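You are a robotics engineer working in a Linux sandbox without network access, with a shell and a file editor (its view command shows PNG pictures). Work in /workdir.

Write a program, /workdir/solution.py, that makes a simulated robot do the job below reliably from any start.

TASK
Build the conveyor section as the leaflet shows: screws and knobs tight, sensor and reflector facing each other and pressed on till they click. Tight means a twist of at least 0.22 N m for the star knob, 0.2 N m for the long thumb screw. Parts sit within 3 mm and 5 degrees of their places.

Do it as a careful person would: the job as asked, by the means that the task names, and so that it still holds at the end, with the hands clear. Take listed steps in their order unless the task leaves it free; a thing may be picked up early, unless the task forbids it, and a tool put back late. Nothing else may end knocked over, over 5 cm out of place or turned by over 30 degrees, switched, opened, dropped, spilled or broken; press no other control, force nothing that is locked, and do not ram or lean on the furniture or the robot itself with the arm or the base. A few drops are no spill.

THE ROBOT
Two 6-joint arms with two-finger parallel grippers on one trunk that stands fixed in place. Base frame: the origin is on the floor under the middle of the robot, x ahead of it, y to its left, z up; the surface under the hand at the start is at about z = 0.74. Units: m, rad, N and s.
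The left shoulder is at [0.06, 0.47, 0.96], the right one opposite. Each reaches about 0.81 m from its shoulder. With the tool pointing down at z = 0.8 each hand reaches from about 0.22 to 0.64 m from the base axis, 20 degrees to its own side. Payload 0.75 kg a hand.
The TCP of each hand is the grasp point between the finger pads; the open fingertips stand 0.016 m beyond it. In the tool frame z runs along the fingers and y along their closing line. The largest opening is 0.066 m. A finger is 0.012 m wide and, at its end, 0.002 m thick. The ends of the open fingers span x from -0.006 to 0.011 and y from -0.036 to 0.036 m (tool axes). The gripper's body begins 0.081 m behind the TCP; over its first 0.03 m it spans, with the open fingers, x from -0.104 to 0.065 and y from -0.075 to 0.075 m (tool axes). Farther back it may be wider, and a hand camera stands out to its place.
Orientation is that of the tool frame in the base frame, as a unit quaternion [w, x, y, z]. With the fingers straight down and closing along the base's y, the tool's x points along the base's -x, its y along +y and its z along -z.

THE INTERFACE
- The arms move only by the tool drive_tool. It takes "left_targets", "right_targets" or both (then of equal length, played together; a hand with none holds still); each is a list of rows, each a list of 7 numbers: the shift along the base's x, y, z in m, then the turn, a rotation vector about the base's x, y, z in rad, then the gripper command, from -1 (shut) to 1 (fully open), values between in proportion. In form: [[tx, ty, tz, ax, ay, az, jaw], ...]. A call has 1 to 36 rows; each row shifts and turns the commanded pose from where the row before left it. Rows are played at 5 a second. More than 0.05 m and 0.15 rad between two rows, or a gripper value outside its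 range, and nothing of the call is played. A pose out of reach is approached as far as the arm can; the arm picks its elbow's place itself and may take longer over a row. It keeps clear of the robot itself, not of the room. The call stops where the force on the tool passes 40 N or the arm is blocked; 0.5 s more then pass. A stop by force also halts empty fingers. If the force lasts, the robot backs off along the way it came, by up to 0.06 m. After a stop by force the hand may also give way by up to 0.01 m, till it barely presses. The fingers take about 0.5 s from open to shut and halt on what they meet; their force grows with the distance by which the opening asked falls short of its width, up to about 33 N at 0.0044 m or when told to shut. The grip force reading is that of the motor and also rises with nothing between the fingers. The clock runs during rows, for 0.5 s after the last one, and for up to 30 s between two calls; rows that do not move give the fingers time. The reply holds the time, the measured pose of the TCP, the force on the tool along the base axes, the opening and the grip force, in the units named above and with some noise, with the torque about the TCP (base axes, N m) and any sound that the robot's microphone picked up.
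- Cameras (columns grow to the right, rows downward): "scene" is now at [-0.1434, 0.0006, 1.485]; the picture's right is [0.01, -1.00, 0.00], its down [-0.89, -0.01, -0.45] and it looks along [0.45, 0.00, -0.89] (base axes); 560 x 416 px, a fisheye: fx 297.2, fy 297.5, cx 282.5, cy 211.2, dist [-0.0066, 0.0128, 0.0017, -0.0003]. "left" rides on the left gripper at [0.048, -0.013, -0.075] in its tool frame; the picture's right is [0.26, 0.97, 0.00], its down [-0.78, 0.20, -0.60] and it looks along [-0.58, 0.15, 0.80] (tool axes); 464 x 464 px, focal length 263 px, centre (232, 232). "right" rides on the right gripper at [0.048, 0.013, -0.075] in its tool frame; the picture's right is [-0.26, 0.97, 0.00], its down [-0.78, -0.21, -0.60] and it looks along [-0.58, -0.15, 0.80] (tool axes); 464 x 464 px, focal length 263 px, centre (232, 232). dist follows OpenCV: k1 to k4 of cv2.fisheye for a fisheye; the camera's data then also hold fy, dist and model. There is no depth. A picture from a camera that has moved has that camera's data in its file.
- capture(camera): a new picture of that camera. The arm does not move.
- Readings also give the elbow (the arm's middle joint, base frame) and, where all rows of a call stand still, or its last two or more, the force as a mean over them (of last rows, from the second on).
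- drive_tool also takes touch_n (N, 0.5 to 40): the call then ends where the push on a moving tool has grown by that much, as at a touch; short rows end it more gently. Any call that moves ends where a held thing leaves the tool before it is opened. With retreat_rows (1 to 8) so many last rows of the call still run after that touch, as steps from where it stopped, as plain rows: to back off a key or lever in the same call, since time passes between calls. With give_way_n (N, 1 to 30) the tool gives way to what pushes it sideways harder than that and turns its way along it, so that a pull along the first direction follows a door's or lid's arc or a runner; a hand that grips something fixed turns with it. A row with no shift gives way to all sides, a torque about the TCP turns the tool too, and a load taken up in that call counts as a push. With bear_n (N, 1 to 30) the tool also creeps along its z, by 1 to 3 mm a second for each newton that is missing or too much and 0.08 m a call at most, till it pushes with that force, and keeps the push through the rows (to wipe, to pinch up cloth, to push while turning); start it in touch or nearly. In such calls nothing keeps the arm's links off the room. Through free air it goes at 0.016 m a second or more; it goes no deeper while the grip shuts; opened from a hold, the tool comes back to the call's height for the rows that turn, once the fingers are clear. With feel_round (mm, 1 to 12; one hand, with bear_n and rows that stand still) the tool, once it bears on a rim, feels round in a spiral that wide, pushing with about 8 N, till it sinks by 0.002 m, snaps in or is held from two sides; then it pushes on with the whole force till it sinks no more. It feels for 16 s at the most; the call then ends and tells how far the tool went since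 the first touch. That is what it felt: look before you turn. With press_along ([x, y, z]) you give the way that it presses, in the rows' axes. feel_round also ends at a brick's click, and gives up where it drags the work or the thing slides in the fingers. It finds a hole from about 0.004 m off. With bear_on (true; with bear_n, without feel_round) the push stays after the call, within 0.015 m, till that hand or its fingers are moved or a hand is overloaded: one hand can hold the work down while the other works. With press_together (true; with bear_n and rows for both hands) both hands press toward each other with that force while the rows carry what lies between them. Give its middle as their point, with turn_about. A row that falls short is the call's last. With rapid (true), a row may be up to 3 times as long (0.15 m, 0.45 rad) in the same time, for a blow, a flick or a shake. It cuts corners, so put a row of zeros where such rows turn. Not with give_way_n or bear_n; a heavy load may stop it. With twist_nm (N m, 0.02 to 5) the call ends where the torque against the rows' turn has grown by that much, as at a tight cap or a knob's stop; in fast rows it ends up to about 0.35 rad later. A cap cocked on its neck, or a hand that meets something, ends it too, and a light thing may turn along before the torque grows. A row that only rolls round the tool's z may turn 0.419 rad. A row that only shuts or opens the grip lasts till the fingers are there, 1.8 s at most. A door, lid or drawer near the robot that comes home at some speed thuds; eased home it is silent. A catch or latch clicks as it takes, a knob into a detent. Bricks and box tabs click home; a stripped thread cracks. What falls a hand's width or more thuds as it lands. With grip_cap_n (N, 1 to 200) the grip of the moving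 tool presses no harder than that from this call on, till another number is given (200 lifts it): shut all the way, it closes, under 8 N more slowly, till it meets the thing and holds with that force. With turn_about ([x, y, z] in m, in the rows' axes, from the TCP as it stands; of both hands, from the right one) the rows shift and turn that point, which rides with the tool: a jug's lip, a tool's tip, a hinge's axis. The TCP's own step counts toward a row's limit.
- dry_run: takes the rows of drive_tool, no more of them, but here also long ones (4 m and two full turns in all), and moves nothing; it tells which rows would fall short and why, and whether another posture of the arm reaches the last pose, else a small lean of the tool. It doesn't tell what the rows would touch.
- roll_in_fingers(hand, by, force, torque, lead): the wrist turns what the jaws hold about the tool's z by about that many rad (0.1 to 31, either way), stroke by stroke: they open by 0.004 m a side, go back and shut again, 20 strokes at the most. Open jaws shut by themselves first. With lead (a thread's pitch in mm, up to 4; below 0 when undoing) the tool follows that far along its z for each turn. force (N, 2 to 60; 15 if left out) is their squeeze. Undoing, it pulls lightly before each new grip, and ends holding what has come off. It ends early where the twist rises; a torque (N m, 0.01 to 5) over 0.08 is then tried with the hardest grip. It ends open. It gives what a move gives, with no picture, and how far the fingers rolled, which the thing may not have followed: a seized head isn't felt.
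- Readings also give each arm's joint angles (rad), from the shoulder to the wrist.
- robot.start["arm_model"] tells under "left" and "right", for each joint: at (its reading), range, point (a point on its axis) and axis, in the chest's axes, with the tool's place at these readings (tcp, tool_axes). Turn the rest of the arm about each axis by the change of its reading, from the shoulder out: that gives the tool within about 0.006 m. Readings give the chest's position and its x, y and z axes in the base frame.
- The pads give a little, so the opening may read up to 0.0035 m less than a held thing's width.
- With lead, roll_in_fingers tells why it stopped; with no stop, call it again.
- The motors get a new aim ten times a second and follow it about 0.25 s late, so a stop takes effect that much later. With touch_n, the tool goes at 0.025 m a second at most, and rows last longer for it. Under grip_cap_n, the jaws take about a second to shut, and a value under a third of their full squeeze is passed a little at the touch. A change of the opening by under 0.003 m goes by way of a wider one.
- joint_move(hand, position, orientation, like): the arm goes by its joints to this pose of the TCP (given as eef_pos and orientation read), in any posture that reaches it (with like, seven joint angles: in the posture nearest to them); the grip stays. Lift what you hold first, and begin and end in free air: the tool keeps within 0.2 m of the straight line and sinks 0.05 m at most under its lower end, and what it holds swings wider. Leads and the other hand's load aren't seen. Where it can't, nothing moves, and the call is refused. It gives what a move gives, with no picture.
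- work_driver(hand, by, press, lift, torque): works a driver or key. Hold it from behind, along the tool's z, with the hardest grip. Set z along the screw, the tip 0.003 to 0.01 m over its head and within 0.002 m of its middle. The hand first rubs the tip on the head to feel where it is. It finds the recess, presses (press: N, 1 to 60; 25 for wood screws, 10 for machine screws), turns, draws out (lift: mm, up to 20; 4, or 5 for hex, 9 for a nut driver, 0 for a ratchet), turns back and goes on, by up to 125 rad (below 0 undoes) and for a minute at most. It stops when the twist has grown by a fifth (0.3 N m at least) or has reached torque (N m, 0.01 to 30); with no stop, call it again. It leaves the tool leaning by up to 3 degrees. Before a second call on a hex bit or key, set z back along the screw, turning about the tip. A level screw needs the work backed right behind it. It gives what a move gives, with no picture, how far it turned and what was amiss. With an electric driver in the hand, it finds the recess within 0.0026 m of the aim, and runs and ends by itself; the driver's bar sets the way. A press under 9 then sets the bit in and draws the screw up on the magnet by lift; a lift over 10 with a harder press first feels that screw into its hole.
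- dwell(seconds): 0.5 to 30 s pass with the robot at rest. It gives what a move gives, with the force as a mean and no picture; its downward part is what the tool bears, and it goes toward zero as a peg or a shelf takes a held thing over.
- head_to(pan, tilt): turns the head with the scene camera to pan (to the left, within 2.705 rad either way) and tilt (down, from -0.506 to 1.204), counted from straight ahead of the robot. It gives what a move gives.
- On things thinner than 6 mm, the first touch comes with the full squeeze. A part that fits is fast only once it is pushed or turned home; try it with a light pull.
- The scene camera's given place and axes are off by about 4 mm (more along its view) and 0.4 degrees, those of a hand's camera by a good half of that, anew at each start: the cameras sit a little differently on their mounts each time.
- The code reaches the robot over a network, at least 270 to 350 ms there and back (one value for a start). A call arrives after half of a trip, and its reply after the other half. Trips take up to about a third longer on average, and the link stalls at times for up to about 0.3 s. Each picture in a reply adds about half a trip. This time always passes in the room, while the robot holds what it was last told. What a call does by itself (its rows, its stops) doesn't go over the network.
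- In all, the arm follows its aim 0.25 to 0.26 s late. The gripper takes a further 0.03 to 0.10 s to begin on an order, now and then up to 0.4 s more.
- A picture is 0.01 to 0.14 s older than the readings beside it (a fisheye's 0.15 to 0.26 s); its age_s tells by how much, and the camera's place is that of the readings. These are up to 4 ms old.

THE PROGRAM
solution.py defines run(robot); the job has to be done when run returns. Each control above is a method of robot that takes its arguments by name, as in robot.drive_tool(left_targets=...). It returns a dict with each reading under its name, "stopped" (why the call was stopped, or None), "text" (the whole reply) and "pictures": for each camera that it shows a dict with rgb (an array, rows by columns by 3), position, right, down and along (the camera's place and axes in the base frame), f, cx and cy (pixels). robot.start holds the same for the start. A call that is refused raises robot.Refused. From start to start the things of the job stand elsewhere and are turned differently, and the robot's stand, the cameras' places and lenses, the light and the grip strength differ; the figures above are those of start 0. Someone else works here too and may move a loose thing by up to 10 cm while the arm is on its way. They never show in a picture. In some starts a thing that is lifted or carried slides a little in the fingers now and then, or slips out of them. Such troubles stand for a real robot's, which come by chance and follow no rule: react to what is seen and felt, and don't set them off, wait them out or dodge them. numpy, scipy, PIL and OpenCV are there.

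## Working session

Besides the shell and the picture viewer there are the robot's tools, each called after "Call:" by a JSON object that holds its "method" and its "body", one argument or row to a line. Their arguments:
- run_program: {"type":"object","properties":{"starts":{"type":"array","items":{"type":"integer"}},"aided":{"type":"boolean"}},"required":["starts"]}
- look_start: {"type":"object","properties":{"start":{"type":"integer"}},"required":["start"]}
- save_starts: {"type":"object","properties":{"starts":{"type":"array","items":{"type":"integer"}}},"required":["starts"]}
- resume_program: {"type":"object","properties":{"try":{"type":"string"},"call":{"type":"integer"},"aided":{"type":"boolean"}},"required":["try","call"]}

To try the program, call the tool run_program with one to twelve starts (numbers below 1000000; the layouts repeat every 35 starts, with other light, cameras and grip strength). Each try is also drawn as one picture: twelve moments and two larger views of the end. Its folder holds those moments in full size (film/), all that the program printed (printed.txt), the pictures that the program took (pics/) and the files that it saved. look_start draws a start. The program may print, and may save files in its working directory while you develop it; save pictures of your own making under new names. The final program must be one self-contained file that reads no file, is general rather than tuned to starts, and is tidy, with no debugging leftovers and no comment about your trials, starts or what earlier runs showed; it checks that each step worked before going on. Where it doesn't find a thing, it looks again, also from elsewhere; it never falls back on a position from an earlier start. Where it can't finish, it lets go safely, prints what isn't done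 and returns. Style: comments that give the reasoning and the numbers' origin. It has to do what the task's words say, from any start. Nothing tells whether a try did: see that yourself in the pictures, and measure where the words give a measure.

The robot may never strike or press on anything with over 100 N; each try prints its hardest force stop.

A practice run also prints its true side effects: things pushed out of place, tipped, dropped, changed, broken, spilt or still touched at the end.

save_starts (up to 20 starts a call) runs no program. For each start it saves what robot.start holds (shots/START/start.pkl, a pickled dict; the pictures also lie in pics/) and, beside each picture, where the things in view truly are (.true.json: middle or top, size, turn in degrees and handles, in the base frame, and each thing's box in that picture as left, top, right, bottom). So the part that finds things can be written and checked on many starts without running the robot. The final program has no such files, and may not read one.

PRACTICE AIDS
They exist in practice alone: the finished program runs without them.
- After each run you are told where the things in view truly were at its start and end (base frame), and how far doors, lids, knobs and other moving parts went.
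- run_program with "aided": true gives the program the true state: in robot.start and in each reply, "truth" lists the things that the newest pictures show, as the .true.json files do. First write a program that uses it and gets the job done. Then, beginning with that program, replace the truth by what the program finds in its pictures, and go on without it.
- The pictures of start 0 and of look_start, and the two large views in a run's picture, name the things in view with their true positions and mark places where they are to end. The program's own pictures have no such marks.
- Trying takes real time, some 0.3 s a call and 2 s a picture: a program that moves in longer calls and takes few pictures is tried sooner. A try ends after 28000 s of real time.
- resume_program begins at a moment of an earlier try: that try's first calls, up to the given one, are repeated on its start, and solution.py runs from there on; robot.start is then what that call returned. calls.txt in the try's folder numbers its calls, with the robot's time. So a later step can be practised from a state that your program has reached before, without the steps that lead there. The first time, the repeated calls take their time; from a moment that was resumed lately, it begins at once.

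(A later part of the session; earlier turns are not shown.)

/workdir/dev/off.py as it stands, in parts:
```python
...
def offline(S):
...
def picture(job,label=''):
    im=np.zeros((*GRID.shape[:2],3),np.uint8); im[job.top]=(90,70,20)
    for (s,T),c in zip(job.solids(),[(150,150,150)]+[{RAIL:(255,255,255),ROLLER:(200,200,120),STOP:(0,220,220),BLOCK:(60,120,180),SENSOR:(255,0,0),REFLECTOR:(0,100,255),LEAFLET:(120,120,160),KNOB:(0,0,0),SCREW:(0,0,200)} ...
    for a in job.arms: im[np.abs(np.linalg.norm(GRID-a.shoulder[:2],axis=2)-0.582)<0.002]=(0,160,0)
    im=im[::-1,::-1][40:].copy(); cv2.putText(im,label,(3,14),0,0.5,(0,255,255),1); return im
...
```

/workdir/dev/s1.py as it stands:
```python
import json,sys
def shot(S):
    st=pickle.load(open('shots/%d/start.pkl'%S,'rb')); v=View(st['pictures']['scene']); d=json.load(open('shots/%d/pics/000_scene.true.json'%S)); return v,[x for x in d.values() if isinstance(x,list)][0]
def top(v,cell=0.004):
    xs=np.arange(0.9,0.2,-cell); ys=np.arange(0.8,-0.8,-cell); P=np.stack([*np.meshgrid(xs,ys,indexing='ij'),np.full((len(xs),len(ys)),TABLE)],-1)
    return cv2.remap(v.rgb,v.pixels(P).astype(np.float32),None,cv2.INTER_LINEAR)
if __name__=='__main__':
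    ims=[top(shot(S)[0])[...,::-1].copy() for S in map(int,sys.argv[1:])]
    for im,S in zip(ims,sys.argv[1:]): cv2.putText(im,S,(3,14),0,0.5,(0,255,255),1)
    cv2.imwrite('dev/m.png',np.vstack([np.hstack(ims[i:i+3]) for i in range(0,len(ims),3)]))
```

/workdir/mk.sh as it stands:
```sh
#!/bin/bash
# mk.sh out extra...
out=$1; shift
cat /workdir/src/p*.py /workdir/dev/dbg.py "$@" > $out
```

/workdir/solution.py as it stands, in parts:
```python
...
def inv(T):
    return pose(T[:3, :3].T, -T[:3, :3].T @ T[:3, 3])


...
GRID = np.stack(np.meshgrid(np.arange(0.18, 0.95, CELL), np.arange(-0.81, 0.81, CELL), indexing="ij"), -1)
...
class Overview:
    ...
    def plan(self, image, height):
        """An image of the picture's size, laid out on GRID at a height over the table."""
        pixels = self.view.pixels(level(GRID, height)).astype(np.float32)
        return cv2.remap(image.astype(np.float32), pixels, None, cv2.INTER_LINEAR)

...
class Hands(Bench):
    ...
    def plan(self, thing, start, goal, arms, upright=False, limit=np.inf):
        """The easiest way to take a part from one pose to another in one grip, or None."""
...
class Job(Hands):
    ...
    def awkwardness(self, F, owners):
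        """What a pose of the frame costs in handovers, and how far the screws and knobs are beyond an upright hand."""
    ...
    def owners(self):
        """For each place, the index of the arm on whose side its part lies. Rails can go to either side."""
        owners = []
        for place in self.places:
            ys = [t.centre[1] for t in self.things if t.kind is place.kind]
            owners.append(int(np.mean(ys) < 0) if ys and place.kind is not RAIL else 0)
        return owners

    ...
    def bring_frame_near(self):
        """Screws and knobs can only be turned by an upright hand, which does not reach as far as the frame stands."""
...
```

```bash
cd /workdir; cat src/p2_vision.py
```

```text
# ---------------------------------------------------------------- pictures and outlines

class Shape:
    """A thing's outline for edge matching, and the solids that can hide it. Sizes go in as mm."""

    def __init__(self, spacing):
        self.spacing = spacing
        self.points, self.tangents = np.zeros((0, 3)), np.zeros((0, 3))
        self.boxes, self.rods = [], []

    def path(self, *corners):
        for a, b in zip(np.array(corners[:-1], float), np.array(corners[1:], float)):
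            count = max(1, round(norm(b - a) / self.spacing))
            along = (np.arange(count)[:, None] + 0.5) / count
            self.points = np.vstack([self.points, (a + (b - a) * along) * MM])
            self.tangents = np.vstack([self.tangents, np.tile(unit(b - a), (count, 1))])

    def ring(self, centre, radius, axis=2):
        count = max(10, round(2 * math.pi * radius / self.spacing))
        turn = np.arange(count + 1) * 2 * math.pi / count
        circle = np.c_[np.cos(turn), np.sin(turn), 0 * turn] * radius / math.cos(math.pi / count)
        for a, b in zip(np.roll(circle, axis + 1, 1)[:-1] + centre, np.roll(circle, axis + 1, 1)[1:] + centre):
            self.points = np.vstack([self.points, (a + b) / 2 * MM])
            self.tangents = np.vstack([self.tangents, unit(b - a)])

    def box(self, a, b, edges=False):
        low, high = np.minimum(a, b), np.maximum(a, b)
        self.boxes.append((low * MM, high * MM))
        if edges:
            around = [(low[0], low[1]), (high[0], low[1]), (high[0], high[1]), (low[0], high[1])]
            for z in (low[2], high[2]):
                self.path(*[(*c, z) for c in around + around[:1]])
            for c in around:
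                self.path((*c, low[2]), (*c, high[2]))

    def rod(self, start, length, radius, axis=2, rims=(), outline=True):
        """A cylinder along one of the thing's axes; rims names the ends (0, 1) that show as edges."""
        count = max(2, round(length / self.spacing)) if outline else 0
        self.rods.append((np.array(start) * MM, length * MM, radius * MM, axis, count))
        for end in rims:
            self.ring(np.array(start) + np.eye(3)[axis] * length * end, radius, axis)

    def outline(self, eye):
        """Edge points with their tangents; a cylinder's two side lines depend on the eye's place."""
        points, tangents = [self.points], [self.tangents]
        for start, length, radius, axis, count in self.rods:
            along = np.eye(3)[axis]
            out = eye - start - along * (eye - start)[axis]
            cos = min(radius / max(norm(out), 1e-9), 1.0)
            line = start + np.outer((np.arange(count) + 0.5) / max(count, 1) * length, along)
            for side in (-1, 1):
                sideways = side * math.sqrt(1 - cos ** 2) * np.cross(along, unit(out))
                points.append(line + radius * (cos * unit(out) + sideways))
                tangents.append(np.tile(along, (count, 1)))
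        return np.vstack(points), np.vstack(tangents)

    def hides(self, points, eye, grow=-0.4 * MM):
        """Which points have one of the solids between them and the eye."""
        ray = eye - points
        ray = np.where(np.abs(ray) < 1e-9, 1e-9, ray)
        hidden = np.zeros(len(points), bool)
        if self.boxes:
            low, high = np.array(self.boxes).transpose(1, 0, 2)
            t0 = (low - grow - points[:, None]) / ray[:, None]
            t1 = (high + grow - points[:, None]) / ray[:, None]
            hidden |= (np.minimum(t0, t1).max(2).clip(0) < np.maximum(t0, t1).min(2).clip(None, 1)).any(1)
        for start, length, radius, axis, _ in self.rods:
            o, d = np.roll(points - start, -axis - 1, 1), np.roll(ray, -axis - 1, 1)
            a, b = (d[:, :2] ** 2).sum(1), (o[:, :2] * d[:, :2]).sum(1)
            root = np.sqrt((b ** 2 - a * ((o[:, :2] ** 2).sum(1) - (radius + grow) ** 2)).clip(0))
            t0, t1 = (-grow - o[:, 2]) / d[:, 2], (length + grow - o[:, 2]) / d[:, 2]
            enter = np.maximum((-b - root) / a, np.minimum(t0, t1)).clip(0)
            hidden |= enter < np.minimum((-b + root) / a, np.maximum(t0, t1)).clip(None, 1)
        return hidden

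    def distance(self, points):
        """Each point's distance from the solids; 0 inside them."""
        nearest = np.full(len(points), np.inf)
        if self.boxes:
            low, high = np.array(self.boxes).transpose(1, 0, 2)
            outside = np.maximum(low - points[:, None], points[:, None] - high).clip(0)
            nearest = np.sqrt((outside ** 2).sum(2).min(1))
        for start, length, radius, axis, _ in self.rods:
            o = np.roll(points - start, -axis - 1, 1)
            nearest = np.minimum(nearest, np.hypot((np.hypot(o[:, 0], o[:, 1]) - radius).clip(0),
                                                   np.maximum(-o[:, 2], o[:, 2] - length).clip(0)))
        return nearest

    @cached_property
    def bounds(self):
        corners = np.vstack([self.points] + [np.array(box) for box in self.boxes])
        return corners.min(0), corners.max(0)

    @cached_property
    def middle(self):
        return sum(self.bounds) / 2

    @cached_property
    def solids(self):
        """The corners of each solid."""
        corners = [np.array([(x, y, z) for x, y, z in product(*np.transpose(box))]) for box in self.boxes]
        circle = [(math.cos(a), math.sin(a)) for a in np.arange(12) * math.pi / 6]
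        for start, length, radius, axis, _ in self.rods:
            corners.append(start + np.roll([(radius * c, radius * s, h) for c, s in circle for h in (0, length)], axis + 1, 1))
        return corners

    @cached_property
    def size(self):
        return norm(self.bounds[1] - self.bounds[0])

    @cached_property
    def skin(self):
        """A thinned set of surface points, for collision checks."""
        points = np.vstack([self.outline(self.middle + eye)[0] for eye in np.eye(3)])
        return points[np.unique(np.round(points / 0.008), axis=0, return_index=True)[1]]


class View:
    """One picture with its camera's pose T (columns: right, down, along)."""

    EDGE = 0.02  # the slope of sqrt(brightness) per pixel at which an edge counts half

    def __init__(self, picture):
        self.rgb = np.asarray(picture["rgb"])
        self.focal = np.array([picture["f"], picture.get("fy", picture["f"])])
        self.centre = np.array([picture["cx"], picture["cy"]]) - 0.5
        self.fisheye = picture.get("dist")
        u, _, v = np.linalg.svd(np.c_[picture["right"], picture["down"], picture["along"]])
        self.T = pose(u @ v, picture["position"])
        self.blind = np.zeros(self.rgb.shape[:2], np.uint8)  # pixels that the fingers cover
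        self.screens = []  # (shape, pose) of things known to stand in the view
        self.frame_score = 0.0
        # Scaled to a like brightness, and the root evens out the grain of dark and bright parts.
        level = np.percentile(self.rgb[::4, ::4].max(2), 75)
        smooth = cv2.GaussianBlur(np.sqrt(self.rgb.astype(np.float32) * (0.6 / max(level, 30)) + 0.01), (0, 0), 0.7)
        self.gx = cv2.Sobel(smooth, -1, 1, 0, scale=1 / 8)
        self.gy = cv2.Sobel(smooth, -1, 0, 1, scale=1 / 8)
        self.maps = None

    def pixels(self, points):
        P = carry(inv(self.T), points)
        if self.fisheye is None:
            return P[..., :2] / np.maximum(P[..., 2:], 1e-3) * self.focal + self.centre
        radius = np.maximum(np.linalg.norm(P[..., :2], axis=-1, keepdims=True), 1e-9)
        angle = np.arctan2(radius, P[..., 2:])
        bent = angle * np.polyval([*self.fisheye[::-1], 1], angle ** 2)
        return P[..., :2] / radius * bent * self.focal + self.centre

    def sees(self, pixels):
        i = np.round(pixels).astype(int)
        ok = (i >= 2).all(-1) & (i < np.array(self.blind.shape[::-1]) - 2).all(-1)
        ok[ok] = self.blind[i[ok][:, 1], i[ok][:, 0]] == 0
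        return ok

    def normals(self, points, tangents):
        along = unit(self.pixels(points + 1e-4 * tangents) - self.pixels(points))
        return np.stack([-along[..., 1], along[..., 0]], -1)

    def cone(self, shape, T):
        """The direction in which a shape is seen, and roughly its angular radius."""
        ray = carry(T, shape.middle) - self.T[:3, 3]
        distance = norm(ray)
        return ray / distance, 0.6 * shape.size / distance

    def edges(self, shape, T):
        """The visible edge points of a shape at pose T, and their tangents."""
        eye = carry(inv(T), self.T[:3, 3])
        local, tangents = shape.outline(eye)
        points = carry(T, local)
        keep = np.flatnonzero(self.sees(self.pixels(points)))
        keep = keep[~shape.hides(local[keep], eye)]
        sight, size = self.cone(shape, T)
        for other, where in self.screens:
            other_sight, other_size = self.cone(other, where)
            if norm(sight - other_sight) < size + other_size and (other is not shape or norm(where[:3, 3] - T[:3, 3]) > 0.015):
                back = inv(where)
                keep = keep[~other.hides(carry(back, points[keep]), carry(back, self.T[:3, 3]), grow=0.5 * MM)]
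        return points[keep], tangents[keep] @ T[:3, :3].T

    def match(self, pixels, normals, reach):
        """For each point the offset along its normal to the likeliest parallel edge, and that edge's weight."""
        steps = np.arange(-reach - 1, reach + 1.01, 0.5)
        along = np.c_[normals[:, 1], -normals[:, 0]]
        gx = gy = 0
        for k in (-1.2, 0, 1.2):
            where = ((pixels + k * along)[:, None] + normals[:, None] * steps[:, None]).astype(np.float32)
            gx = gx + cv2.remap(self.gx, where, None, cv2.INTER_LINEAR) / 3
            gy = gy + cv2.remap(self.gy, where, None, cv2.INTER_LINEAR) / 3
        across, beside = (np.linalg.norm(gx * d[:, 0, None, None] + gy * d[:, 1, None, None], axis=2)
                          for d in (normals, along))
        g = (across - beside).clip(0)
        mid = g[:, 1:-1]
        weight = mid ** 2 / (mid ** 2 + self.EDGE ** 2) * (mid > g[:, :-2]) * (mid >= g[:, 2:])
        k = np.argmax(weight * np.exp(-0.5 * (steps[1:-1] / (0.6 * reach)) ** 2), 1)
        row = np.arange(len(pixels))
        a, b, c = g[row, k], g[row, k + 1], g[row, k + 2]
        peak = 0.25 * (a - c) / np.minimum(a - 2 * b + c, -1e-9)
        return steps[k + 1] + peak * (weight[row, k] > 0), weight[row, k]

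    def agreement(self, points, tangents):
        """Mean edge strength under each of several outlines (first axis); quick and blurred, for searching."""
        if self.maps is None:
            self.maps = []
            for turn in np.arange(8) * math.pi / 8:
                c, s = math.cos(turn), math.sin(turn)
                g = (np.linalg.norm(self.gx * c + self.gy * s, axis=2)
                     - 1.5 * np.linalg.norm(self.gy * c - self.gx * s, axis=2)).clip(0)
                self.maps.append(cv2.GaussianBlur(g * g / (g * g + self.EDGE ** 2), (0, 0), 1.6))
            self.maps = np.array(self.maps)
        middle = len(points) // 2
        normals = self.normals(points[middle], tangents)
        bins = np.round(np.arctan2(normals[:, 1], normals[:, 0]) / (math.pi / 8)).astype(int) % 8
        pixels = self.pixels(points)
        seen = self.sees(pixels)
        i = np.round(pixels).astype(int) * seen[..., None]
        return np.where(seen, self.maps[bins, i[..., 1], i[..., 0]], 0.08).mean(1)


class Fit:
    """A pose found by edge matching. score is the share of the outline that met an edge,
    count the number of visible outline points, and sureness the inverse covariance of a nudge."""

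    def __init__(self, T, score=0.0, count=0, sureness=np.zeros((6, 6))):
        self.T, self.score, self.count, self.sureness = T, score, count, sureness


def spread(shift_mm, turn_deg, axes=np.eye(3)):
    """Inverse covariance of a nudge with these deviations along and about the given axes."""
    W = np.zeros((6, 6))
    W[:3, :3] = axes @ np.diag(1 / (np.ones(3) * shift_mm * MM) ** 2) @ axes.T
    W[3:, 3:] = axes @ np.diag(1 / (np.ones(3) * turn_deg * DEG) ** 2) @ axes.T
    return W


def robust_step(J, offsets, weights, reach, prior, pull):
    """Weighted least squares that discounts stray matches. Neighbouring points err alike,
    so each counts as if it were only good to the search reach."""
    step = np.zeros(J.shape[1])
    for _ in range(4):
        w = weights / (1 + ((offsets - J @ step) / (0.4 * reach)) ** 2) / reach ** 2
        step = np.linalg.solve((J.T * w) @ J + prior, (J.T * w) @ offsets + prior @ pull)
    return step, weights * np.exp(-0.5 * ((offsets - J @ step) / 0.8) ** 2), (J.T * w) @ J


def fit(view, shape, T, prior, expected=None, reaches=(6, 4, 3, 2, 1.5, 1.5)):
    """Pulls a shape from pose T onto the picture's edges, held to the expected pose by the prior."""
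    expected = T if expected is None else expected
    for reach in reaches:
        points, tangents = view.edges(shape, T)
        if len(points) < 12:
            return Fit(T)
        pixels, normals = view.pixels(points), view.normals(points, tangents)
        offsets, weights = view.match(pixels, normals, reach)
        J = np.stack([((view.pixels(points + 1e-5 * e) - pixels) * normals).sum(1) / 1e-5 for e in np.eye(3)], 1)
        J = np.c_[J, np.cross(points - T[:3, 3], J)]
        step, met, sureness = robust_step(J, offsets, weights, reach, prior, gap(expected, T))
        T = nudged(T, step)
    # Many parallel edges count little more than a few, or the sides of a long thing would outvote its ends.
    crowding = 0.02 + ((normals @ normals[::1 + len(points) // 100].T) ** 8).mean(1)
    return Fit(T, float(np.average(met, weights=crowding ** -0.8)), len(points), sureness)


def search(view, shape, T, span, turns, keep=4):
    """The likeliest poses among T slid up to span over the table and turned about the vertical."""
    step = 2.5 * norm(T[:3, 3] - view.T[:3, 3]) / view.focal[0]  # the edge maps are that many pixels wide
    grid = np.arange(-math.ceil(span / step), math.ceil(span / step) + 1) * step
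    slides = np.array([(x, y, 0) for x in grid for y in grid])
    middle = carry(T, shape.middle)
    found = []
    for turn in turns:
        turned = swivelled(T, middle, EZ * turn)
        points, tangents = view.edges(shape, turned)
        if len(points) >= 12:
            some = slice(None, None, 1 + len(points) // 160)
            scores = view.agreement(points[some] + slides[:, None], tangents[some])
            for _ in range(keep):
                k = np.argmax(scores)
                found.append((scores[k], turn, slides[k], shifted(turned, slides[k])))
                scores[np.linalg.norm(slides - slides[k], axis=1) < 2.5 * step] = -1
    size = np.ptp(shape.points, axis=0).max() / 2
    chosen = []
    for _, turn, slide, where in sorted(found, key=lambda f: -f[0]):
        if len(chosen) < keep and all(norm(slide - s) + abs(wrap(turn - t)) * size > 2.4 * step for t, s, _ in chosen):
            chosen.append((turn, slide, where))
    return [where for _, _, where in chosen]


def search_aim(view, shape, T, keep=6):
    """The likeliest poses if the camera is aimed up to 7 degrees otherwise than it reads."""
    points, tangents = view.edges(shape, T)
    if len(points) < 12:
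        return []
    some, eye = slice(None, None, 1 + len(points) // 250), view.T[:3, 3]
    grid = np.arange(-32, 33, 2.5) / view.focal[0]
    turns = np.array([(a, b, c * DEG) for a in grid for b in grid for c in (-6, -4, -2, 0, 2, 4, 6)])
    Rs = rot(turns @ view.T[:3, :3].T)
    scores = view.agreement(np.einsum("kij,nj->kni", Rs, points[some] - eye) + eye, tangents[some])
    found = []
    for _ in range(keep):
        k = np.argmax(scores)
        found.append(pose(Rs[k], eye - Rs[k] @ eye) @ T)
        scores[np.linalg.norm((turns - turns[k])[:, :2], axis=1) < 7 / view.focal[0]] = -1
    return found
```

```bash
cd /workdir; ./mk.sh solution.py; python3 -c "import solution; print('ok')"; cat > dev/o1.py <<'EOF'
exec(open('dev/off.py').read().split("if __name__")[0])
import time
ims=[]
for S in map(int,sys.argv[1:]):
    job,b=offline(S)
    if S in (11,17,25,12,14,28):
        F=job.rig.frame; bench=(GRID[...,0]>max(F[0,3]-0.27,0.24))&(np.abs(GRID[...,1]-F[1,3])<0.62); job.top=bench; job.blocked=lambda bench=bench: ~bench
    a=picture(job,'%d'%S); t0=time.time()
    def pick(thing,plan,job=job): plan.arm.thing=thing; plan.arm.held=inv(plan.grasp.tool); plan.arm.grip_width=plan.grasp.width
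    def set_down(arm,tool,goal,on_frame,job=job): arm.thing.T=goal; arm.thing=None
    def pull(arm,grasp,poses,job=job): job.rig.spells[-1]['pose']=poses[-1]
    job.pick=pick; job.set_down=set_down; job.pull=pull; job.inspect=lambda *a:None
    print('--- layout',S,job.awkwardness(job.rig.frame,job.owners()))
    try: job.bring_frame_near()
    except Trouble as e: print('TROUBLE',e)
    print('   time %.0f'%(time.time()-t0),flush=True)
    cv2.imwrite('/tmp/lay%02d.png'%S,np.hstack([a,picture(job)]))
EOF
cat src/p*.py dev/dbg.py dev/o1.py > /tmp/o1.py; OMP_NUM_THREADS=1 nohup python3 /tmp/o1.py $(seq 0 34) > /tmp/o1.log 2>&1 &
sleep 100; cat /tmp/o1.log
```

```text
ok
--- layout 0 (np.float64(4.232908734176739), np.float64(0.08483662321174901))
pull 8.0 left [-0.02 -0.08  0.05] [0.51 0.04] to [0.38 0.03] -80 (np.float64(1.3807757359678818), np.float64(-0.016300218219226337)) ['guide rail', 'guide rail']
shift guide rail [0.5  0.4  0.74] 110 left 0.08 1
shift guide rail [0.41 0.57 0.74] 0 left 0.31 1
   time 4
--- layout 1 (np.float64(5.038427461466272), np.float64(0.10670458107958003))
pull 7.6 left [-0.02 -0.08  0.05] [ 0.5  -0.01] to [0.38 0.03] -86 (np.float64(1.7626935264874004), np.float64(-0.012592065194587887)) ['guide rail', 'guide rail']
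shift guide rail [0.35 0.39 0.74] 70 left 0.15 1
TROUBLE no place was found to put the guide rail down
   time 12
--- layout 2 (np.float64(5.676058827103205), np.float64(0.08467726522342511))
pull 8.4 left [ 0.03 -0.08  0.04] [0.52 0.18] to [0.36 0.17] -91 (np.float64(2.7307329892549332), np.float64(-0.013262073491373871)) ['guide rail', 'guide rail']
shift guide rail [0.41 0.6  0.74] 170 left 0.05 1
shift guide rail [0.47 0.64 0.74] 170 left 0.06 1
   time 4
--- layout 3 (np.float64(3.173863262380868), np.float64(0.07321589787142613))
pull 6.2 left [ 0.08 -0.08  0.05] [0.5  0.14] to [0.41 0.08] -92 (np.float64(2.0), np.float64(-0.01287205901501065)) ['guide rail']
shift guide rail [0.34 0.58 0.74] 70 left 0.06 1
   time 3
--- layout 4 (np.float64(3.3298987217954323), np.float64(0.05249665089738653))
pull 5.8 left [ 0.03 -0.08  0.05] [0.5  0.08] to [0.41 0.07] -89 (np.float64(2.0), np.float64(-0.012192094528881703)) ['guide rail']
shift guide rail [0.35 0.54 0.74] 50 left 0.06 1
   time 3
--- layout 5 (np.float64(6.797724067852988), np.float64(0.08502812632584655))
pull 12.2 right [ 0.02 -0.08  0.04] [ 0.52 -0.09] to [ 0.39 -0.08] -99 (np.float64(3.4450460550108772), np.float64(-0.0072914796525318515)) ['guide rail', 'guide rail', 'reflector']
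shift guide rail [ 0.49 -0.39  0.74] 0 right 0.03 1
shift guide rail [ 0.41 -0.61  0.74] 160 right 0.02 1
shift reflector [ 0.39 -0.31  0.74] 135 right 0.18 1
   time 6
--- layout 6 (np.float64(4.831214771401147), np.float64(0.10787745320198627))
pull 8.3 left [ 0.08 -0.08  0.05] [0.54 0.13] to [0.42 0.09] -95 (np.float64(2.0), np.float64(-0.011916648353510362)) ['guide rail', 'thumb screw']
shift thumb screw [ 0.34 -0.13  0.74] -45 right 0.56 1
shift guide rail [0.42 0.57 0.74] 170 left 0.05 1
   time 3
--- layout 7 (np.float64(10.63050672624718), np.float64(0.13362060337599957))
pull 15.1 left [0.02 0.08 0.05] [0.57 0.08] to [0.43 0.14] 83 (np.float64(7.0), np.float64(-0.009577557454223173)) ['guide rail', 'guide rail']
shift guide rail [0.41 0.5  0.74] 60 left 0.08 1
shift guide rail [0.48 0.66 0.74] 0 left 0.04 1
   time 3
--- layout 8 (np.float64(4.116009020510378), np.float64(0.0931962677621968))
pull 12.4 left [ 0.03 -0.08  0.04] [0.54 0.13] to [0.41 0.1 ] -88 (np.float64(2.200557822687411), np.float64(-0.012375224468426316)) ['guide rail', 'guide rail', 'thumb screw', 'reflector']
shift guide rail [0.48 0.58 0.74] 170 left 0.05 1
shift thumb screw [ 0.38 -0.12  0.74] -135 right 1.35 1
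shift reflector [0.38 0.34 0.74] -90 left 0.44 1
TROUBLE no place was found to put the guide rail down
   time 11
--- layout 9 (np.float64(3.8509450951093522), np.float64(0.06539070836904803))
pull 5.9 left [ 0.03 -0.08  0.05] [0.52 0.09] to [0.42 0.09] -91 (np.float64(2.0), np.float64(-0.01965877570348895)) ['guide rail']
shift guide rail [0.42 0.5  0.74] 0 left 0.03 1
   time 2
--- layout 10 (np.float64(7.539028113995768), np.float64(0.1380732845935585))
pull 14.8 right [ 0.07 -0.08  0.04] [ 0.55 -0.05] to [ 0.42 -0.14] -91 (np.float64(4.691213831132615), np.float64(-0.02460671405445236)) ['guide rail', 'guide rail', 'end stop', 'star knob', 'light sensor']
shift guide rail [ 0.43 -0.5   0.74] 130 right 0.06 1
shift light sensor [ 0.43 -0.37  0.74] 135 right 0.15 1
shift guide rail [ 0.48 -0.66  0.74] 0 right 0.04 1
shift star knob [ 0.36 -0.5   0.74] 45 right 0.00 1
shift end stop [ 0.54 -0.53  0.74] 45 right 0.39 1
   time 5
--- layout 11 (np.float64(3.021840368161691), np.float64(0.06844441977605997))
pull 7.5 left [ 0.03 -0.08  0.05] [0.5  0.14] to [0.4  0.12] -89 (np.float64(2.2342125572221345), np.float64(-0.01230306913176793)) ['guide rail', 'end stop']
shift guide rail [0.41 0.55 0.74] 0 left 0.03 1
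shift end stop [ 0.35 -0.26  0.74] 0 right 0.35 1
   time 3
--- layout 12 (np.float64(8.678929753219425), np.float64(0.14888488517162135))
pull 11.6 left [-0.02 -0.08  0.04] [0.59 0.14] to [0.43 0.23] -89 (np.float64(5.367380733257082), np.float64(-0.009103308276459887)) ['guide rail', 'guide rail']
shift guide rail [0.49 0.62 0.74] 170 left 0.05 1
shift guide rail [0.5  0.67 0.74] 170 left 0.08 1
   time 3
--- layout 13 (np.float64(3.8439388479350645), np.float64(0.0685610457456457))
pull 7.5 left [ 0.03 -0.08  0.05] [0.52 0.09] to [0.41 0.09] -89 (np.float64(2.0), np.float64(-0.018768228609943538)) ['guide rail', 'guide rail']
shift guide rail [0.47 0.5  0.74] 160 left 0.03 1
shift guide rail [0.46 0.55 0.74] 160 left 0.05 1
   time 3
--- layout 14 (np.float64(6.271529349515804), np.float64(0.06841832692506444))
pull 8.3 left [ 0.03 -0.08  0.04] [0.51 0.2 ] to [0.38 0.19] -90 (np.float64(3.0), np.float64(-0.013207347129268077)) ['guide rail', 'guide rail']
shift guide rail [0.48 0.59 0.74] 90 left 0.68 1
shift guide rail [0.41 0.77 0.74] 0 left 0.07 1
   time 3
--- layout 15 (np.float64(3.1188028810466157), np.float64(0.0619846969326765))
pull 7.5 left [ 0.03 -0.08  0.04] [0.52 0.1 ] to [0.41 0.1 ] -92 (np.float64(2.0), np.float64(-0.020733555804698378)) ['guide rail', 'guide rail']
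shift guide rail [0.46 0.55 0.74] 170 left 0.03 1
shift guide rail [0.47 0.59 0.74] 170 left 0.88 1
   time 3
--- layout 16 (np.float64(8.12422838266927), np.float64(0.09725917856899158))
pull 10.6 right [ 0.02 -0.08  0.04] [ 0.54 -0.11] to [ 0.38 -0.1 ] -92 (np.float64(3.1804667735224728), np.float64(-0.03112832921704245)) ['guide rail', 'guide rail', 'thumb screw']
shift thumb screw [ 0.33 -0.32  0.74] -90 right 0.24 1
shift guide rail [ 0.37 -0.55  0.74] 70 right 0.15 1
shift guide rail [ 0.53 -0.56  0.74] 20 right 0.06 1
   time 4
--- layout 17 (np.float64(5.272438370496536), np.float64(0.09090696840013845))
pull 20.8 left [ 0.03 -0.08  0.05] [0.55 0.08] to [0.52 0.11] -95 (np.float64(3.0), np.float64(0.058779967707740965)) []
TROUBLE there is no room to bring the frame within reach
   time 4
--- layout 18 (np.float64(4.165005704958246), np.float64(0.08578607456068466))
pull 8.0 left [ 0.03 -0.08  0.04] [0.53 0.14] to [0.38 0.13] -94 (np.float64(2.0515918698534983), np.float64(-0.019795564784028552)) ['guide rail', 'guide rail']
shift guide rail [0.43 0.59 0.74] 0 left 0.03 1
shift guide rail [0.43 0.63 0.74] 0 left 0.06 1
   time 3
--- layout 19 (np.float64(6.365956638888549), np.float64(0.12786044588310286))
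pull 9.5 left [-0.03 -0.08  0.04] [ 0.53 -0.04] to [0.36 0.03] -87 (np.float64(1.351855254192652), np.float64(-0.01918239919553677)) ['guide rail', 'guide rail', 'thumb screw']
shift guide rail [0.35 0.37 0.74] 60 left 1.05 1
shift guide rail [0.36 0.48 0.74] 60 left 0.08 1
shift thumb screw [ 0.34 -0.23  0.74] -135 right 1.15 1
   time 4
--- layout 20 (np.float64(8.520840818389836), np.float64(0.17640186704871308))
pull 13.6 right [ 0.07 -0.08  0.05] [ 0.58 -0.03] to [ 0.41 -0.13] -93 (np.float64(4.454007730008412), np.float64(-0.025820868375414197)) ['guide rail', 'guide rail', 'end stop', 'star knob']
shift star knob [ 0.36 -0.37  0.74] 0 right 0.00 1
shift guide rail [ 0.46 -0.54  0.74] 10 right 0.62 1
shift guide rail [ 0.51 -0.58  0.74] 10 right 1.65 1
shift end stop [ 0.43 -0.4   0.74] 0 right 0.19 1
   time 4
--- layout 21 (np.float64(4.576352330673782), np.float64(0.08748057110597729))
pull 7.6 left [ 0.03 -0.08  0.05] [0.54 0.1 ] to [0.4 0.1] -90 (np.float64(2.0), np.float64(-0.021553866794885357)) ['guide rail', 'guide rail']
shift guide rail [0.54 0.5  0.74] 110 left 0.13 1
shift guide rail [0.4  0.6  0.74] 40 left 0.03 1
   time 3
```

Call:
{"method": "run_program", "body": {
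  "starts": [9,10]
}}

```text
start 9: the program ran to its end; ended at 332 s after 128 calls; force stops 0; side effects: none; picture: runs/026_start9/film.png
truly, at the start (base frame, m): conveyor frame middle [0.524, 0.086, 0.785], turned -87.0 degrees; short steel roller middle [0.295, 0.381, 0.762], turned -87.0 degrees; short steel roller middle [0.345, 0.383, 0.762], turned -87.0 degrees; short steel roller middle [0.395, 0.386, 0.762], turned -87.0 degrees; short steel roller middle [0.445, 0.388, 0.762], turned -87.0 degrees; short steel roller middle [0.495, 0.391, 0.762], turned -87.0 degrees; short steel roller middle [0.545, 0.393, 0.762], turned -87.0 degrees; guide rail middle [0.291, 0.102, 0.751], turned -92.0 degrees; guide rail middle [0.382, 0.132, 0.751], turned -84.0 degrees; end stop middle [0.474, -0.173, 0.762], turned 154.0 degrees; star knob middle [0.37, -0.115, 0.752], turned -139.0 degrees; star knob middle [0.587, -0.146, 0.752], turned 62.0 degrees; long thumb screw middle [0.688, -0.26, 0.749], turned 171.0 degrees; long thumb screw middle [0.338, -0.249, 0.749], turned 25.0 degrees; light sensor middle [0.449, -0.387, 0.76], turned 127.0 degrees; reflector middle [0.612, -0.379, 0.76], turned -16.0 degrees
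truly, at the end (base frame, m): conveyor frame middle [0.49, 0.101, 0.785], turned -90.0 degrees; short steel roller middle [0.295, 0.381, 0.762], turned -87.0 degrees; short steel roller middle [0.345, 0.383, 0.762], turned -87.0 degrees; short steel roller middle [0.395, 0.386, 0.762], turned -87.0 degrees; short steel roller middle [0.445, 0.388, 0.762], turned -87.0 degrees; short steel roller middle [0.495, 0.391, 0.762], turned -87.0 degrees; short steel roller middle [0.545, 0.393, 0.762], turned -87.0 degrees; guide rail middle [0.291, 0.102, 0.751], turned -92.0 degrees; guide rail middle [0.345, 0.083, 0.751], turned -85.0 degrees; end stop middle [0.474, -0.173, 0.762], turned 154.0 degrees; star knob middle [0.37, -0.115, 0.752], turned -139.0 degrees; star knob middle [0.587, -0.146, 0.752], turned 62.0 degrees; long thumb screw middle [0.688, -0.26, 0.749], turned 171.0 degrees; long thumb screw middle [0.338, -0.249, 0.749], turned 25.0 degrees; light sensor middle [0.449, -0.387, 0.76], turned 127.0 degrees; reflector middle [0.612, -0.379, 0.76], turned -16.0 degrees
While bringing the frame near: the guide rail is no longer where it was.
While bringing the frame near: there is no room to bring the frame within reach.
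While bringing the frame near: there is no room to bring the frame within reach.
While bringing the frame near: there is no room to bring the frame within reach.
Not done: roller 1, roller 2, roller 3, roller 4, roller 5, roller 6, end stop, far thumb screw, near thumb screw, far rail, near rail, far star knob, near star knob, reflector, light sensor.

start 10: the program ran to its end; ended at 1241 s after 627 calls; force stops 1, the hardest at 52 N; side effects: none; picture: runs/026_start10/film.png
truly, at the start (base frame, m): conveyor frame middle [0.551, -0.052, 0.785], turned -88.0 degrees; short steel roller middle [0.348, 0.302, 0.762], turned -94.0 degrees; short steel roller middle [0.398, 0.299, 0.762], turned -94.0 degrees; short steel roller middle [0.448, 0.295, 0.762], turned -94.0 degrees; short steel roller middle [0.497, 0.292, 0.762], turned -94.0 degrees; short steel roller middle [0.547, 0.288, 0.762], turned -94.0 degrees; short steel roller middle [0.597, 0.284, 0.762], turned -94.0 degrees; guide rail middle [0.319, 0.001, 0.751], turned 92.0 degrees; guide rail middle [0.39, -0.034, 0.751], turned -90.0 degrees; end stop middle [0.535, -0.324, 0.762], turned -79.0 degrees; star knob middle [0.415, -0.271, 0.752], turned -143.0 degrees; star knob middle [0.728, -0.292, 0.752], turned -63.0 degrees; long thumb screw middle [0.299, -0.353, 0.747], turned 111.0 degrees; long thumb screw middle [0.684, -0.494, 0.75], turned -149.0 degrees; light sensor middle [0.332, -0.273, 0.76], turned -80.0 degrees; reflector middle [0.381, -0.364, 0.76], turned -135.0 degrees
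truly, at the end (base frame, m): conveyor frame middle [0.411, -0.138, 0.785], turned -92.0 degrees; short steel roller middle [0.409, -0.14, 0.786], turned -2.0 degrees; short steel roller middle [0.398, 0.229, 0.761], turned -71.0 degrees; short steel roller middle [0.417, 0.01, 0.786], turned -2.0 degrees; short steel roller middle [0.408, -0.24, 0.786], turned -2.0 degrees; short steel roller middle [0.412, -0.09, 0.786], turned -2.0 degrees; short steel roller middle [0.413, -0.04, 0.786], turned -2.0 degrees; guide rail middle [0.47, -0.466, 0.751], turned 0.0 degrees; guide rail middle [0.468, -0.511, 0.751], turned -180.0 degrees; end stop middle [0.54, -0.565, 0.762], turned 90.0 degrees; star knob middle [0.413, -0.565, 0.752], turned 166.0 degrees; star knob middle [0.728, -0.292, 0.752], turned -63.0 degrees; long thumb screw middle [0.299, -0.353, 0.747], turned 111.0 degrees; long thumb screw middle [0.684, -0.494, 0.75], turned -149.0 degrees; light sensor middle [0.385, -0.412, 0.76], turned -3.0 degrees; reflector middle [0.381, -0.364, 0.76], turned -135.0 degrees
While bringing the frame near: the end stop cannot be brought there as it now sits in the fingers.
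While fitting the roller 2: the left arm was stopped on its way (stopped in row 15 (left hand): the held thing left the tool; the commanded pose is now the measured one).
While fitting the roller 2: the roller slipped out of the fingers.
While fitting the roller 5: the roller is no longer where it was.
While fitting the roller 4: no place was found to put the roller down.
While fitting the roller 4: no place was found to put the roller down.
While fitting the roller 4: no place was found to put the roller down.
While fitting the roller 4: no place was found to put the roller down.
Not done: roller 4, roller 5, end stop, far thumb screw, near thumb screw, far rail, near rail, far star knob, near star knob, reflector, light sensor.
```

```bash
cd /workdir; grep -v "^   merit\|guess" runs/026_start9/log.txt | cut -c1-190 | tail -42; tail -50 /tmp/o1.log | cut -c1-180
```

```text
  59.1 p6 frame right score 0.79 n 643 [11.8 21.9 12.7  1.3 -3.8  1.3]
  63.9 p7 frame right score 0.78 n 743 [-1.1  0.1 -0.5  0.   0.4  0.1]
  70.2 p8 frame right score 0.77 n 773 [-0.4  0.5 -0.3  0.2 -0.1  0.1]
  74.4 p9 frame right score 0.77 n 662 [ 0.2 -0.4 -0.2 -0.  -0.  -0.1]
  90.2 p10 stock left score 0.00 n 0 None
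  98.8 p11 stock left score 0.00 n 0 None
 114.4 p12 stock right score 0.00 n 0 None
 123.2 p13 stock right score 0.00 n 0 None
 129.6 p14 stock right score 0.00 n 0 None
 140.4 p15 stock left score 0.00 n 0 None
 149.6 p16 stock right score 0.00 n 0 None
 164.4 p17 stock right score 0.00 n 0 None
 167.1 p18 stock right score 0.00 n 0 None
 169.5 p19 stock right score 0.00 n 0 None
 172.0 p20 stock right score 0.00 n 0 None
 174.5 p21 stock right score 0.00 n 0 None
 189.7 p22 stock right score 0.00 n 0 None
 192.1 p23 stock right score 0.00 n 0 None
 194.7 p24 stock right score 0.00 n 0 None
 197.3 p25 stock right score 0.00 n 0 None
 199.8 p26 stock right score 0.00 n 0 None
== checkpoint 73 bringing the frame near t=200
pull 6.0 left [ 0.03 -0.08  0.05] [0.52 0.09] to [0.42 0.09] -91 (np.float64(2.0), np.float64(-0.01787934999771046)) ['guide rail']
 215.1 p27 guide rail left score 0.96 n 273 [ 0.3  0.6  0.2  0.  -0.1  0. ]
shift guide rail [0.41 0.5  0.74] 0 left 0.03 1
 231.3 p28 guide rail left score 0.01 n 181 [-2.2  1.3 -0.  -0.   0.  -0.3]
 234.9 p29 stock left score 0.00 n 0 None
TROUBLE bringing the frame near the guide rail is no longer where it was
== checkpoint 92 bringing the frame near t=243
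pull 14.2 left [ 0.03 -0.08  0.05] [0.52 0.09] to [0.49 0.09] -90 (np.float64(3.0), np.float64(0.03540498381207724)) []
 258.5 p30 frame left score 0.72 n 295 [-0.5 -0.  -0.5  0.1  0.1  0. ]
  pulled None [ 4.3  8.3 -0.2  0.9 -0.1 -0.2] [ 25.1 -12.6   5.2]
 280.1 p31 frame left score 0.78 n 802 [ 0.1 -2.3  0.1  0.  -0.1 -0.4]
  frame [0.49 0.1 ] -90.4 (np.float64(3.0), np.float64(0.03573417806231605))
TROUBLE bringing the frame near there is no room to bring the frame within reach
 295.9 p32 frame left score 0.76 n 759 [ 0.1 -0.   0.2  0.  -0.1  0. ]
== checkpoint 115 bringing the frame near t=296
TROUBLE bringing the frame near there is no room to bring the frame within reach
 311.3 p33 frame left score 0.78 n 757 [-0.1 -0.1  0.   0.  -0.1  0. ]
== checkpoint 121 bringing the frame near t=311
TROUBLE bringing the frame near there is no room to bring the frame within reach
 326.8 p34 frame left score 0.77 n 752 [-0.1  0.1  0.   0.  -0.  -0. ]
   time 4
--- layout 25 (np.float64(8.058149241000319), np.float64(0.09563022862551462))
pull 12.4 right [ 0.07 -0.08  0.04] [ 0.54 -0.1 ] to [ 0.45 -0.17] -90 (np.float64(7.179577925034508), np.float64(-0.016772509830545235)) ['guide rail', 'star knob']
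shift star knob [ 0.36 -0.41  0.74] 135 right 0.00 1
shift guide rail [ 0.37 -0.52  0.74] 120 right 0.86 1
   time 4
--- layout 26 (np.float64(3.442374234853506), np.float64(0.07118147503823191))
pull 8.7 left [ 0.08 -0.08  0.05] [0.52 0.1 ] to [0.42 0.1 ] -101 (np.float64(2.0), np.float64(-0.01182299787645369)) ['guide rail', 'star knob']
shift star knob [0.49 0.33 0.74] 90 left 0.25 1
shift guide rail [0.37 0.5  0.74] 50 left 0.31 1
   time 3
--- layout 27 (np.float64(4.208042180188409), np.float64(0.07424126540565235))
pull 7.5 left [ 0.03 -0.08  0.05] [0.53 0.08] to [0.41 0.08] -90 (np.float64(2.0), np.float64(-0.016427401004239006)) ['guide rail', 'star knob']
shift guide rail [0.43 0.57 0.74] 0 left 0.03 1
shift star knob [0.31 0.35 0.74] 135 left 0.02 1
   time 3
--- layout 28 (np.float64(6.4889395767023474), np.float64(0.06137300536248447))
pull 7.9 left [ 0.03 -0.08  0.04] [0.52 0.21] to [0.43 0.21] -94 (np.float64(4.009877874052059), np.float64(-0.012937995372928945)) ['guide rail']
shift guide rail [0.54 0.44 0.74] 0 left 0.06 1
   time 3
--- layout 29 (np.float64(8.33383876404206), np.float64(0.12406894624121623))
pull 12.1 left [-0.08 -0.08  0.05] [ 0.56 -0.07] to [0.41 0.05] -86 (np.float64(2.0), np.float64(-0.0024173193140945015)) ['guide rail', 'guide rail']
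shift guide rail [0.49 0.43 0.74] 170 left 0.02 1
shift guide rail [0.5  0.48 0.74] 170 left 0.09 1
   time 3
--- layout 30 (np.float64(4.820851988164011), np.float64(0.11615468329513656))
pull 8.6 left [ 0.08 -0.08  0.05] [0.53 0.13] to [0.41 0.12] -96 (np.float64(2.216964010879242), np.float64(-0.014728746481804)) ['guide rail', 'guide rail']
shift guide rail [0.42 0.54 0.74] 0 left 0.04 1
shift guide rail [0.42 0.59 0.74] 0 left 0.04 1
   time 3
--- layout 31 (np.float64(3.3757620492370664), np.float64(0.08862955497055158))
pull 9.2 left [ 0.03 -0.08  0.04] [0.51 0.15] to [0.36 0.14] -92 (np.float64(2.0), np.float64(-0.01641467514521311)) ['guide rail', 'star knob', 'reflector']
shift guide rail [0.41 0.6  0.74] 0 left 0.05 1
shift star knob [0.38 0.66 0.74] 90 left 0.00 1
shift reflector [0.43 0.65 0.74] -90 left 0.17 1
   time 5
--- layout 32 (np.float64(5.095728846861508), np.float64(0.09854399627309973))
pull 8.1 left [ 0.03 -0.08  0.04] [0.52 0.17] to [0.39 0.21] -96 (np.float64(2.117726119068409), np.float64(-0.035007570708651126)) ['guide rail', 'guide rail']
shift guide rail [0.44 0.6  0.74] 170 left 0.04 1
shift guide rail [0.45 0.65 0.74] 170 left 0.07 1
   time 3
--- layout 33 (np.float64(4.752648050958469), np.float64(0.08613845870448145))
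pull 7.9 left [ 0.03 -0.08  0.05] [0.54 0.07] to [0.42 0.09] -95 (np.float64(2.0), np.float64(-0.013924968150244688)) ['guide rail', 'thumb screw']
shift thumb screw [ 0.31 -0.12  0.74] -90 right 0.74 1
TROUBLE no place was found to put the guide rail down
   time 9
--- layout 34 (np.float64(4.369449171710263), np.float64(0.08138707305118575))
pull 6.3 left [ 0.03 -0.08  0.05] [0.54 0.09] to [0.42 0.09] -93 (np.float64(2.0), np.float64(-0.013434279605288979)) ['guide rail']
shift guide rail [0.36 0.42 0.74] 60 left 0.13 1
   time 2
```

View /workdir/runs/026_start10/film.png

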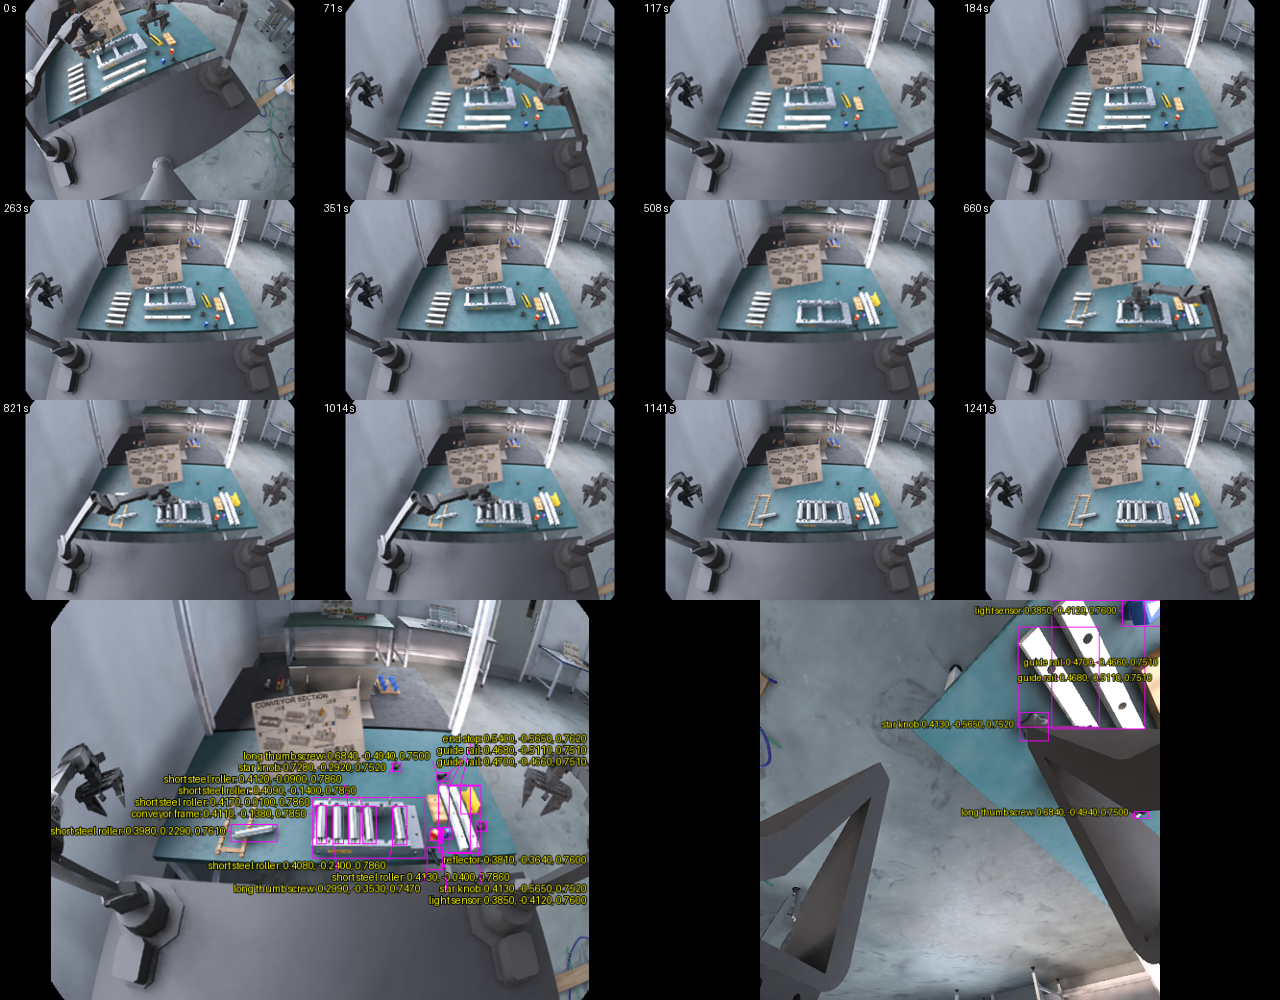

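```bash
cd /workdir/runs/026_start10; ls pics | wc -l; ls v | wc -l; ls -l --time-style=full-iso ck*.pkl | awk '{print $7,$9}' | sort | cut -c1-8,19- | tr '\n' ' '; echo; grep "== check" log.txt | tr '\n' ';'; echo; head -5 calls.txt; awk '{print $3}' calls.txt | sort | uniq -c | sort -rn | head; nproc; ps aux --sort=-%cpu | head -5 | cut -c1-200
```

```text
316
352
00:46:21 ck0.pkl 00:50:16 ck61.pkl 00:54:01 ck187.pkl 00:55:25 ck228.pkl 00:56:09 ck256.pkl 00:56:39 ck276.pkl 00:57:19 ck300.pkl 00:58:03 ck325.pkl 00:58:54 ck352.pkl 00:59:43 ck379.pkl 01:00:22 ck401.pkl 01:01:15 ck429.pkl 01:02:06 ck453.pkl 01:03:04 ck480.pkl 01:03:50 ck506.pkl 01:04:18 ck523.pkl 01:05:05 ck549.pkl 01:06:37 ck592.pkl 01:07:00 ck603.pkl 01:07:29 ck609.pkl 01:08:03 ck615.pkl 01:08:45 ck621.pkl 
== checkpoint 0 finding the parts t=0;== checkpoint 61 bringing the frame near t=191;== checkpoint 187 bringing the frame near t=414;== checkpoint 228 fitting the roller 1 t=503;== checkpoint 256 fitting the roller 2 t=548;== checkpoint 276 fitting the roller 2 t=581;== checkpoint 300 fitting the roller 3 t=620;== checkpoint 325 fitting the roller 2 t=663;== checkpoint 352 fitting the roller 4 t=709;== checkpoint 379 fitting the roller 3 t=755;== checkpoint 401 fitting the roller 2 t=788;== checkpoint 429 fitting the roller 5 t=836;== checkpoint 453 fitting the roller 4 t=877;== checkpoint 480 fitting the roller 3 t=916;== checkpoint 506 fitting the roller 2 t=954;== checkpoint 523 fitting the roller 2 t=987;== checkpoint 549 fitting the roller 6 t=1028;== checkpoint 592 fitting the roller 5 t=1107;== checkpoint 603 fitting the roller 4 t=1128;== checkpoint 609 fitting the roller 4 t=1141;== checkpoint 615 fitting the roller 4 t=1172;== checkpoint 621 fitting the roller 4 t=1205;
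1 1.1 s joint_move
2 5.6 s drive_tool
3 6.6 s joint_move
4 9.9 s drive_tool
5 11.5 s head_to
    627 s
2
USER       PID %CPU %MEM    VSZ   RSS TTY      STAT START   TIME COMMAND
root         1  0.2  0.3  66268 13760 ?        S<Ll Dec22   0:58 /process_api --firecracker-init --addr 0.0.0.0:2024 --max-ws-buffer-size 32768 --block-local-connections --log-vsock-port 5002 --contro
root      3440  0.2  0.0      0     0 ?        I    Dec22   0:33 [kdamond.0]
root      6292  0.1  0.0      0     0 ?        I    01:09   0:00 [kworker/0:1-events]
```

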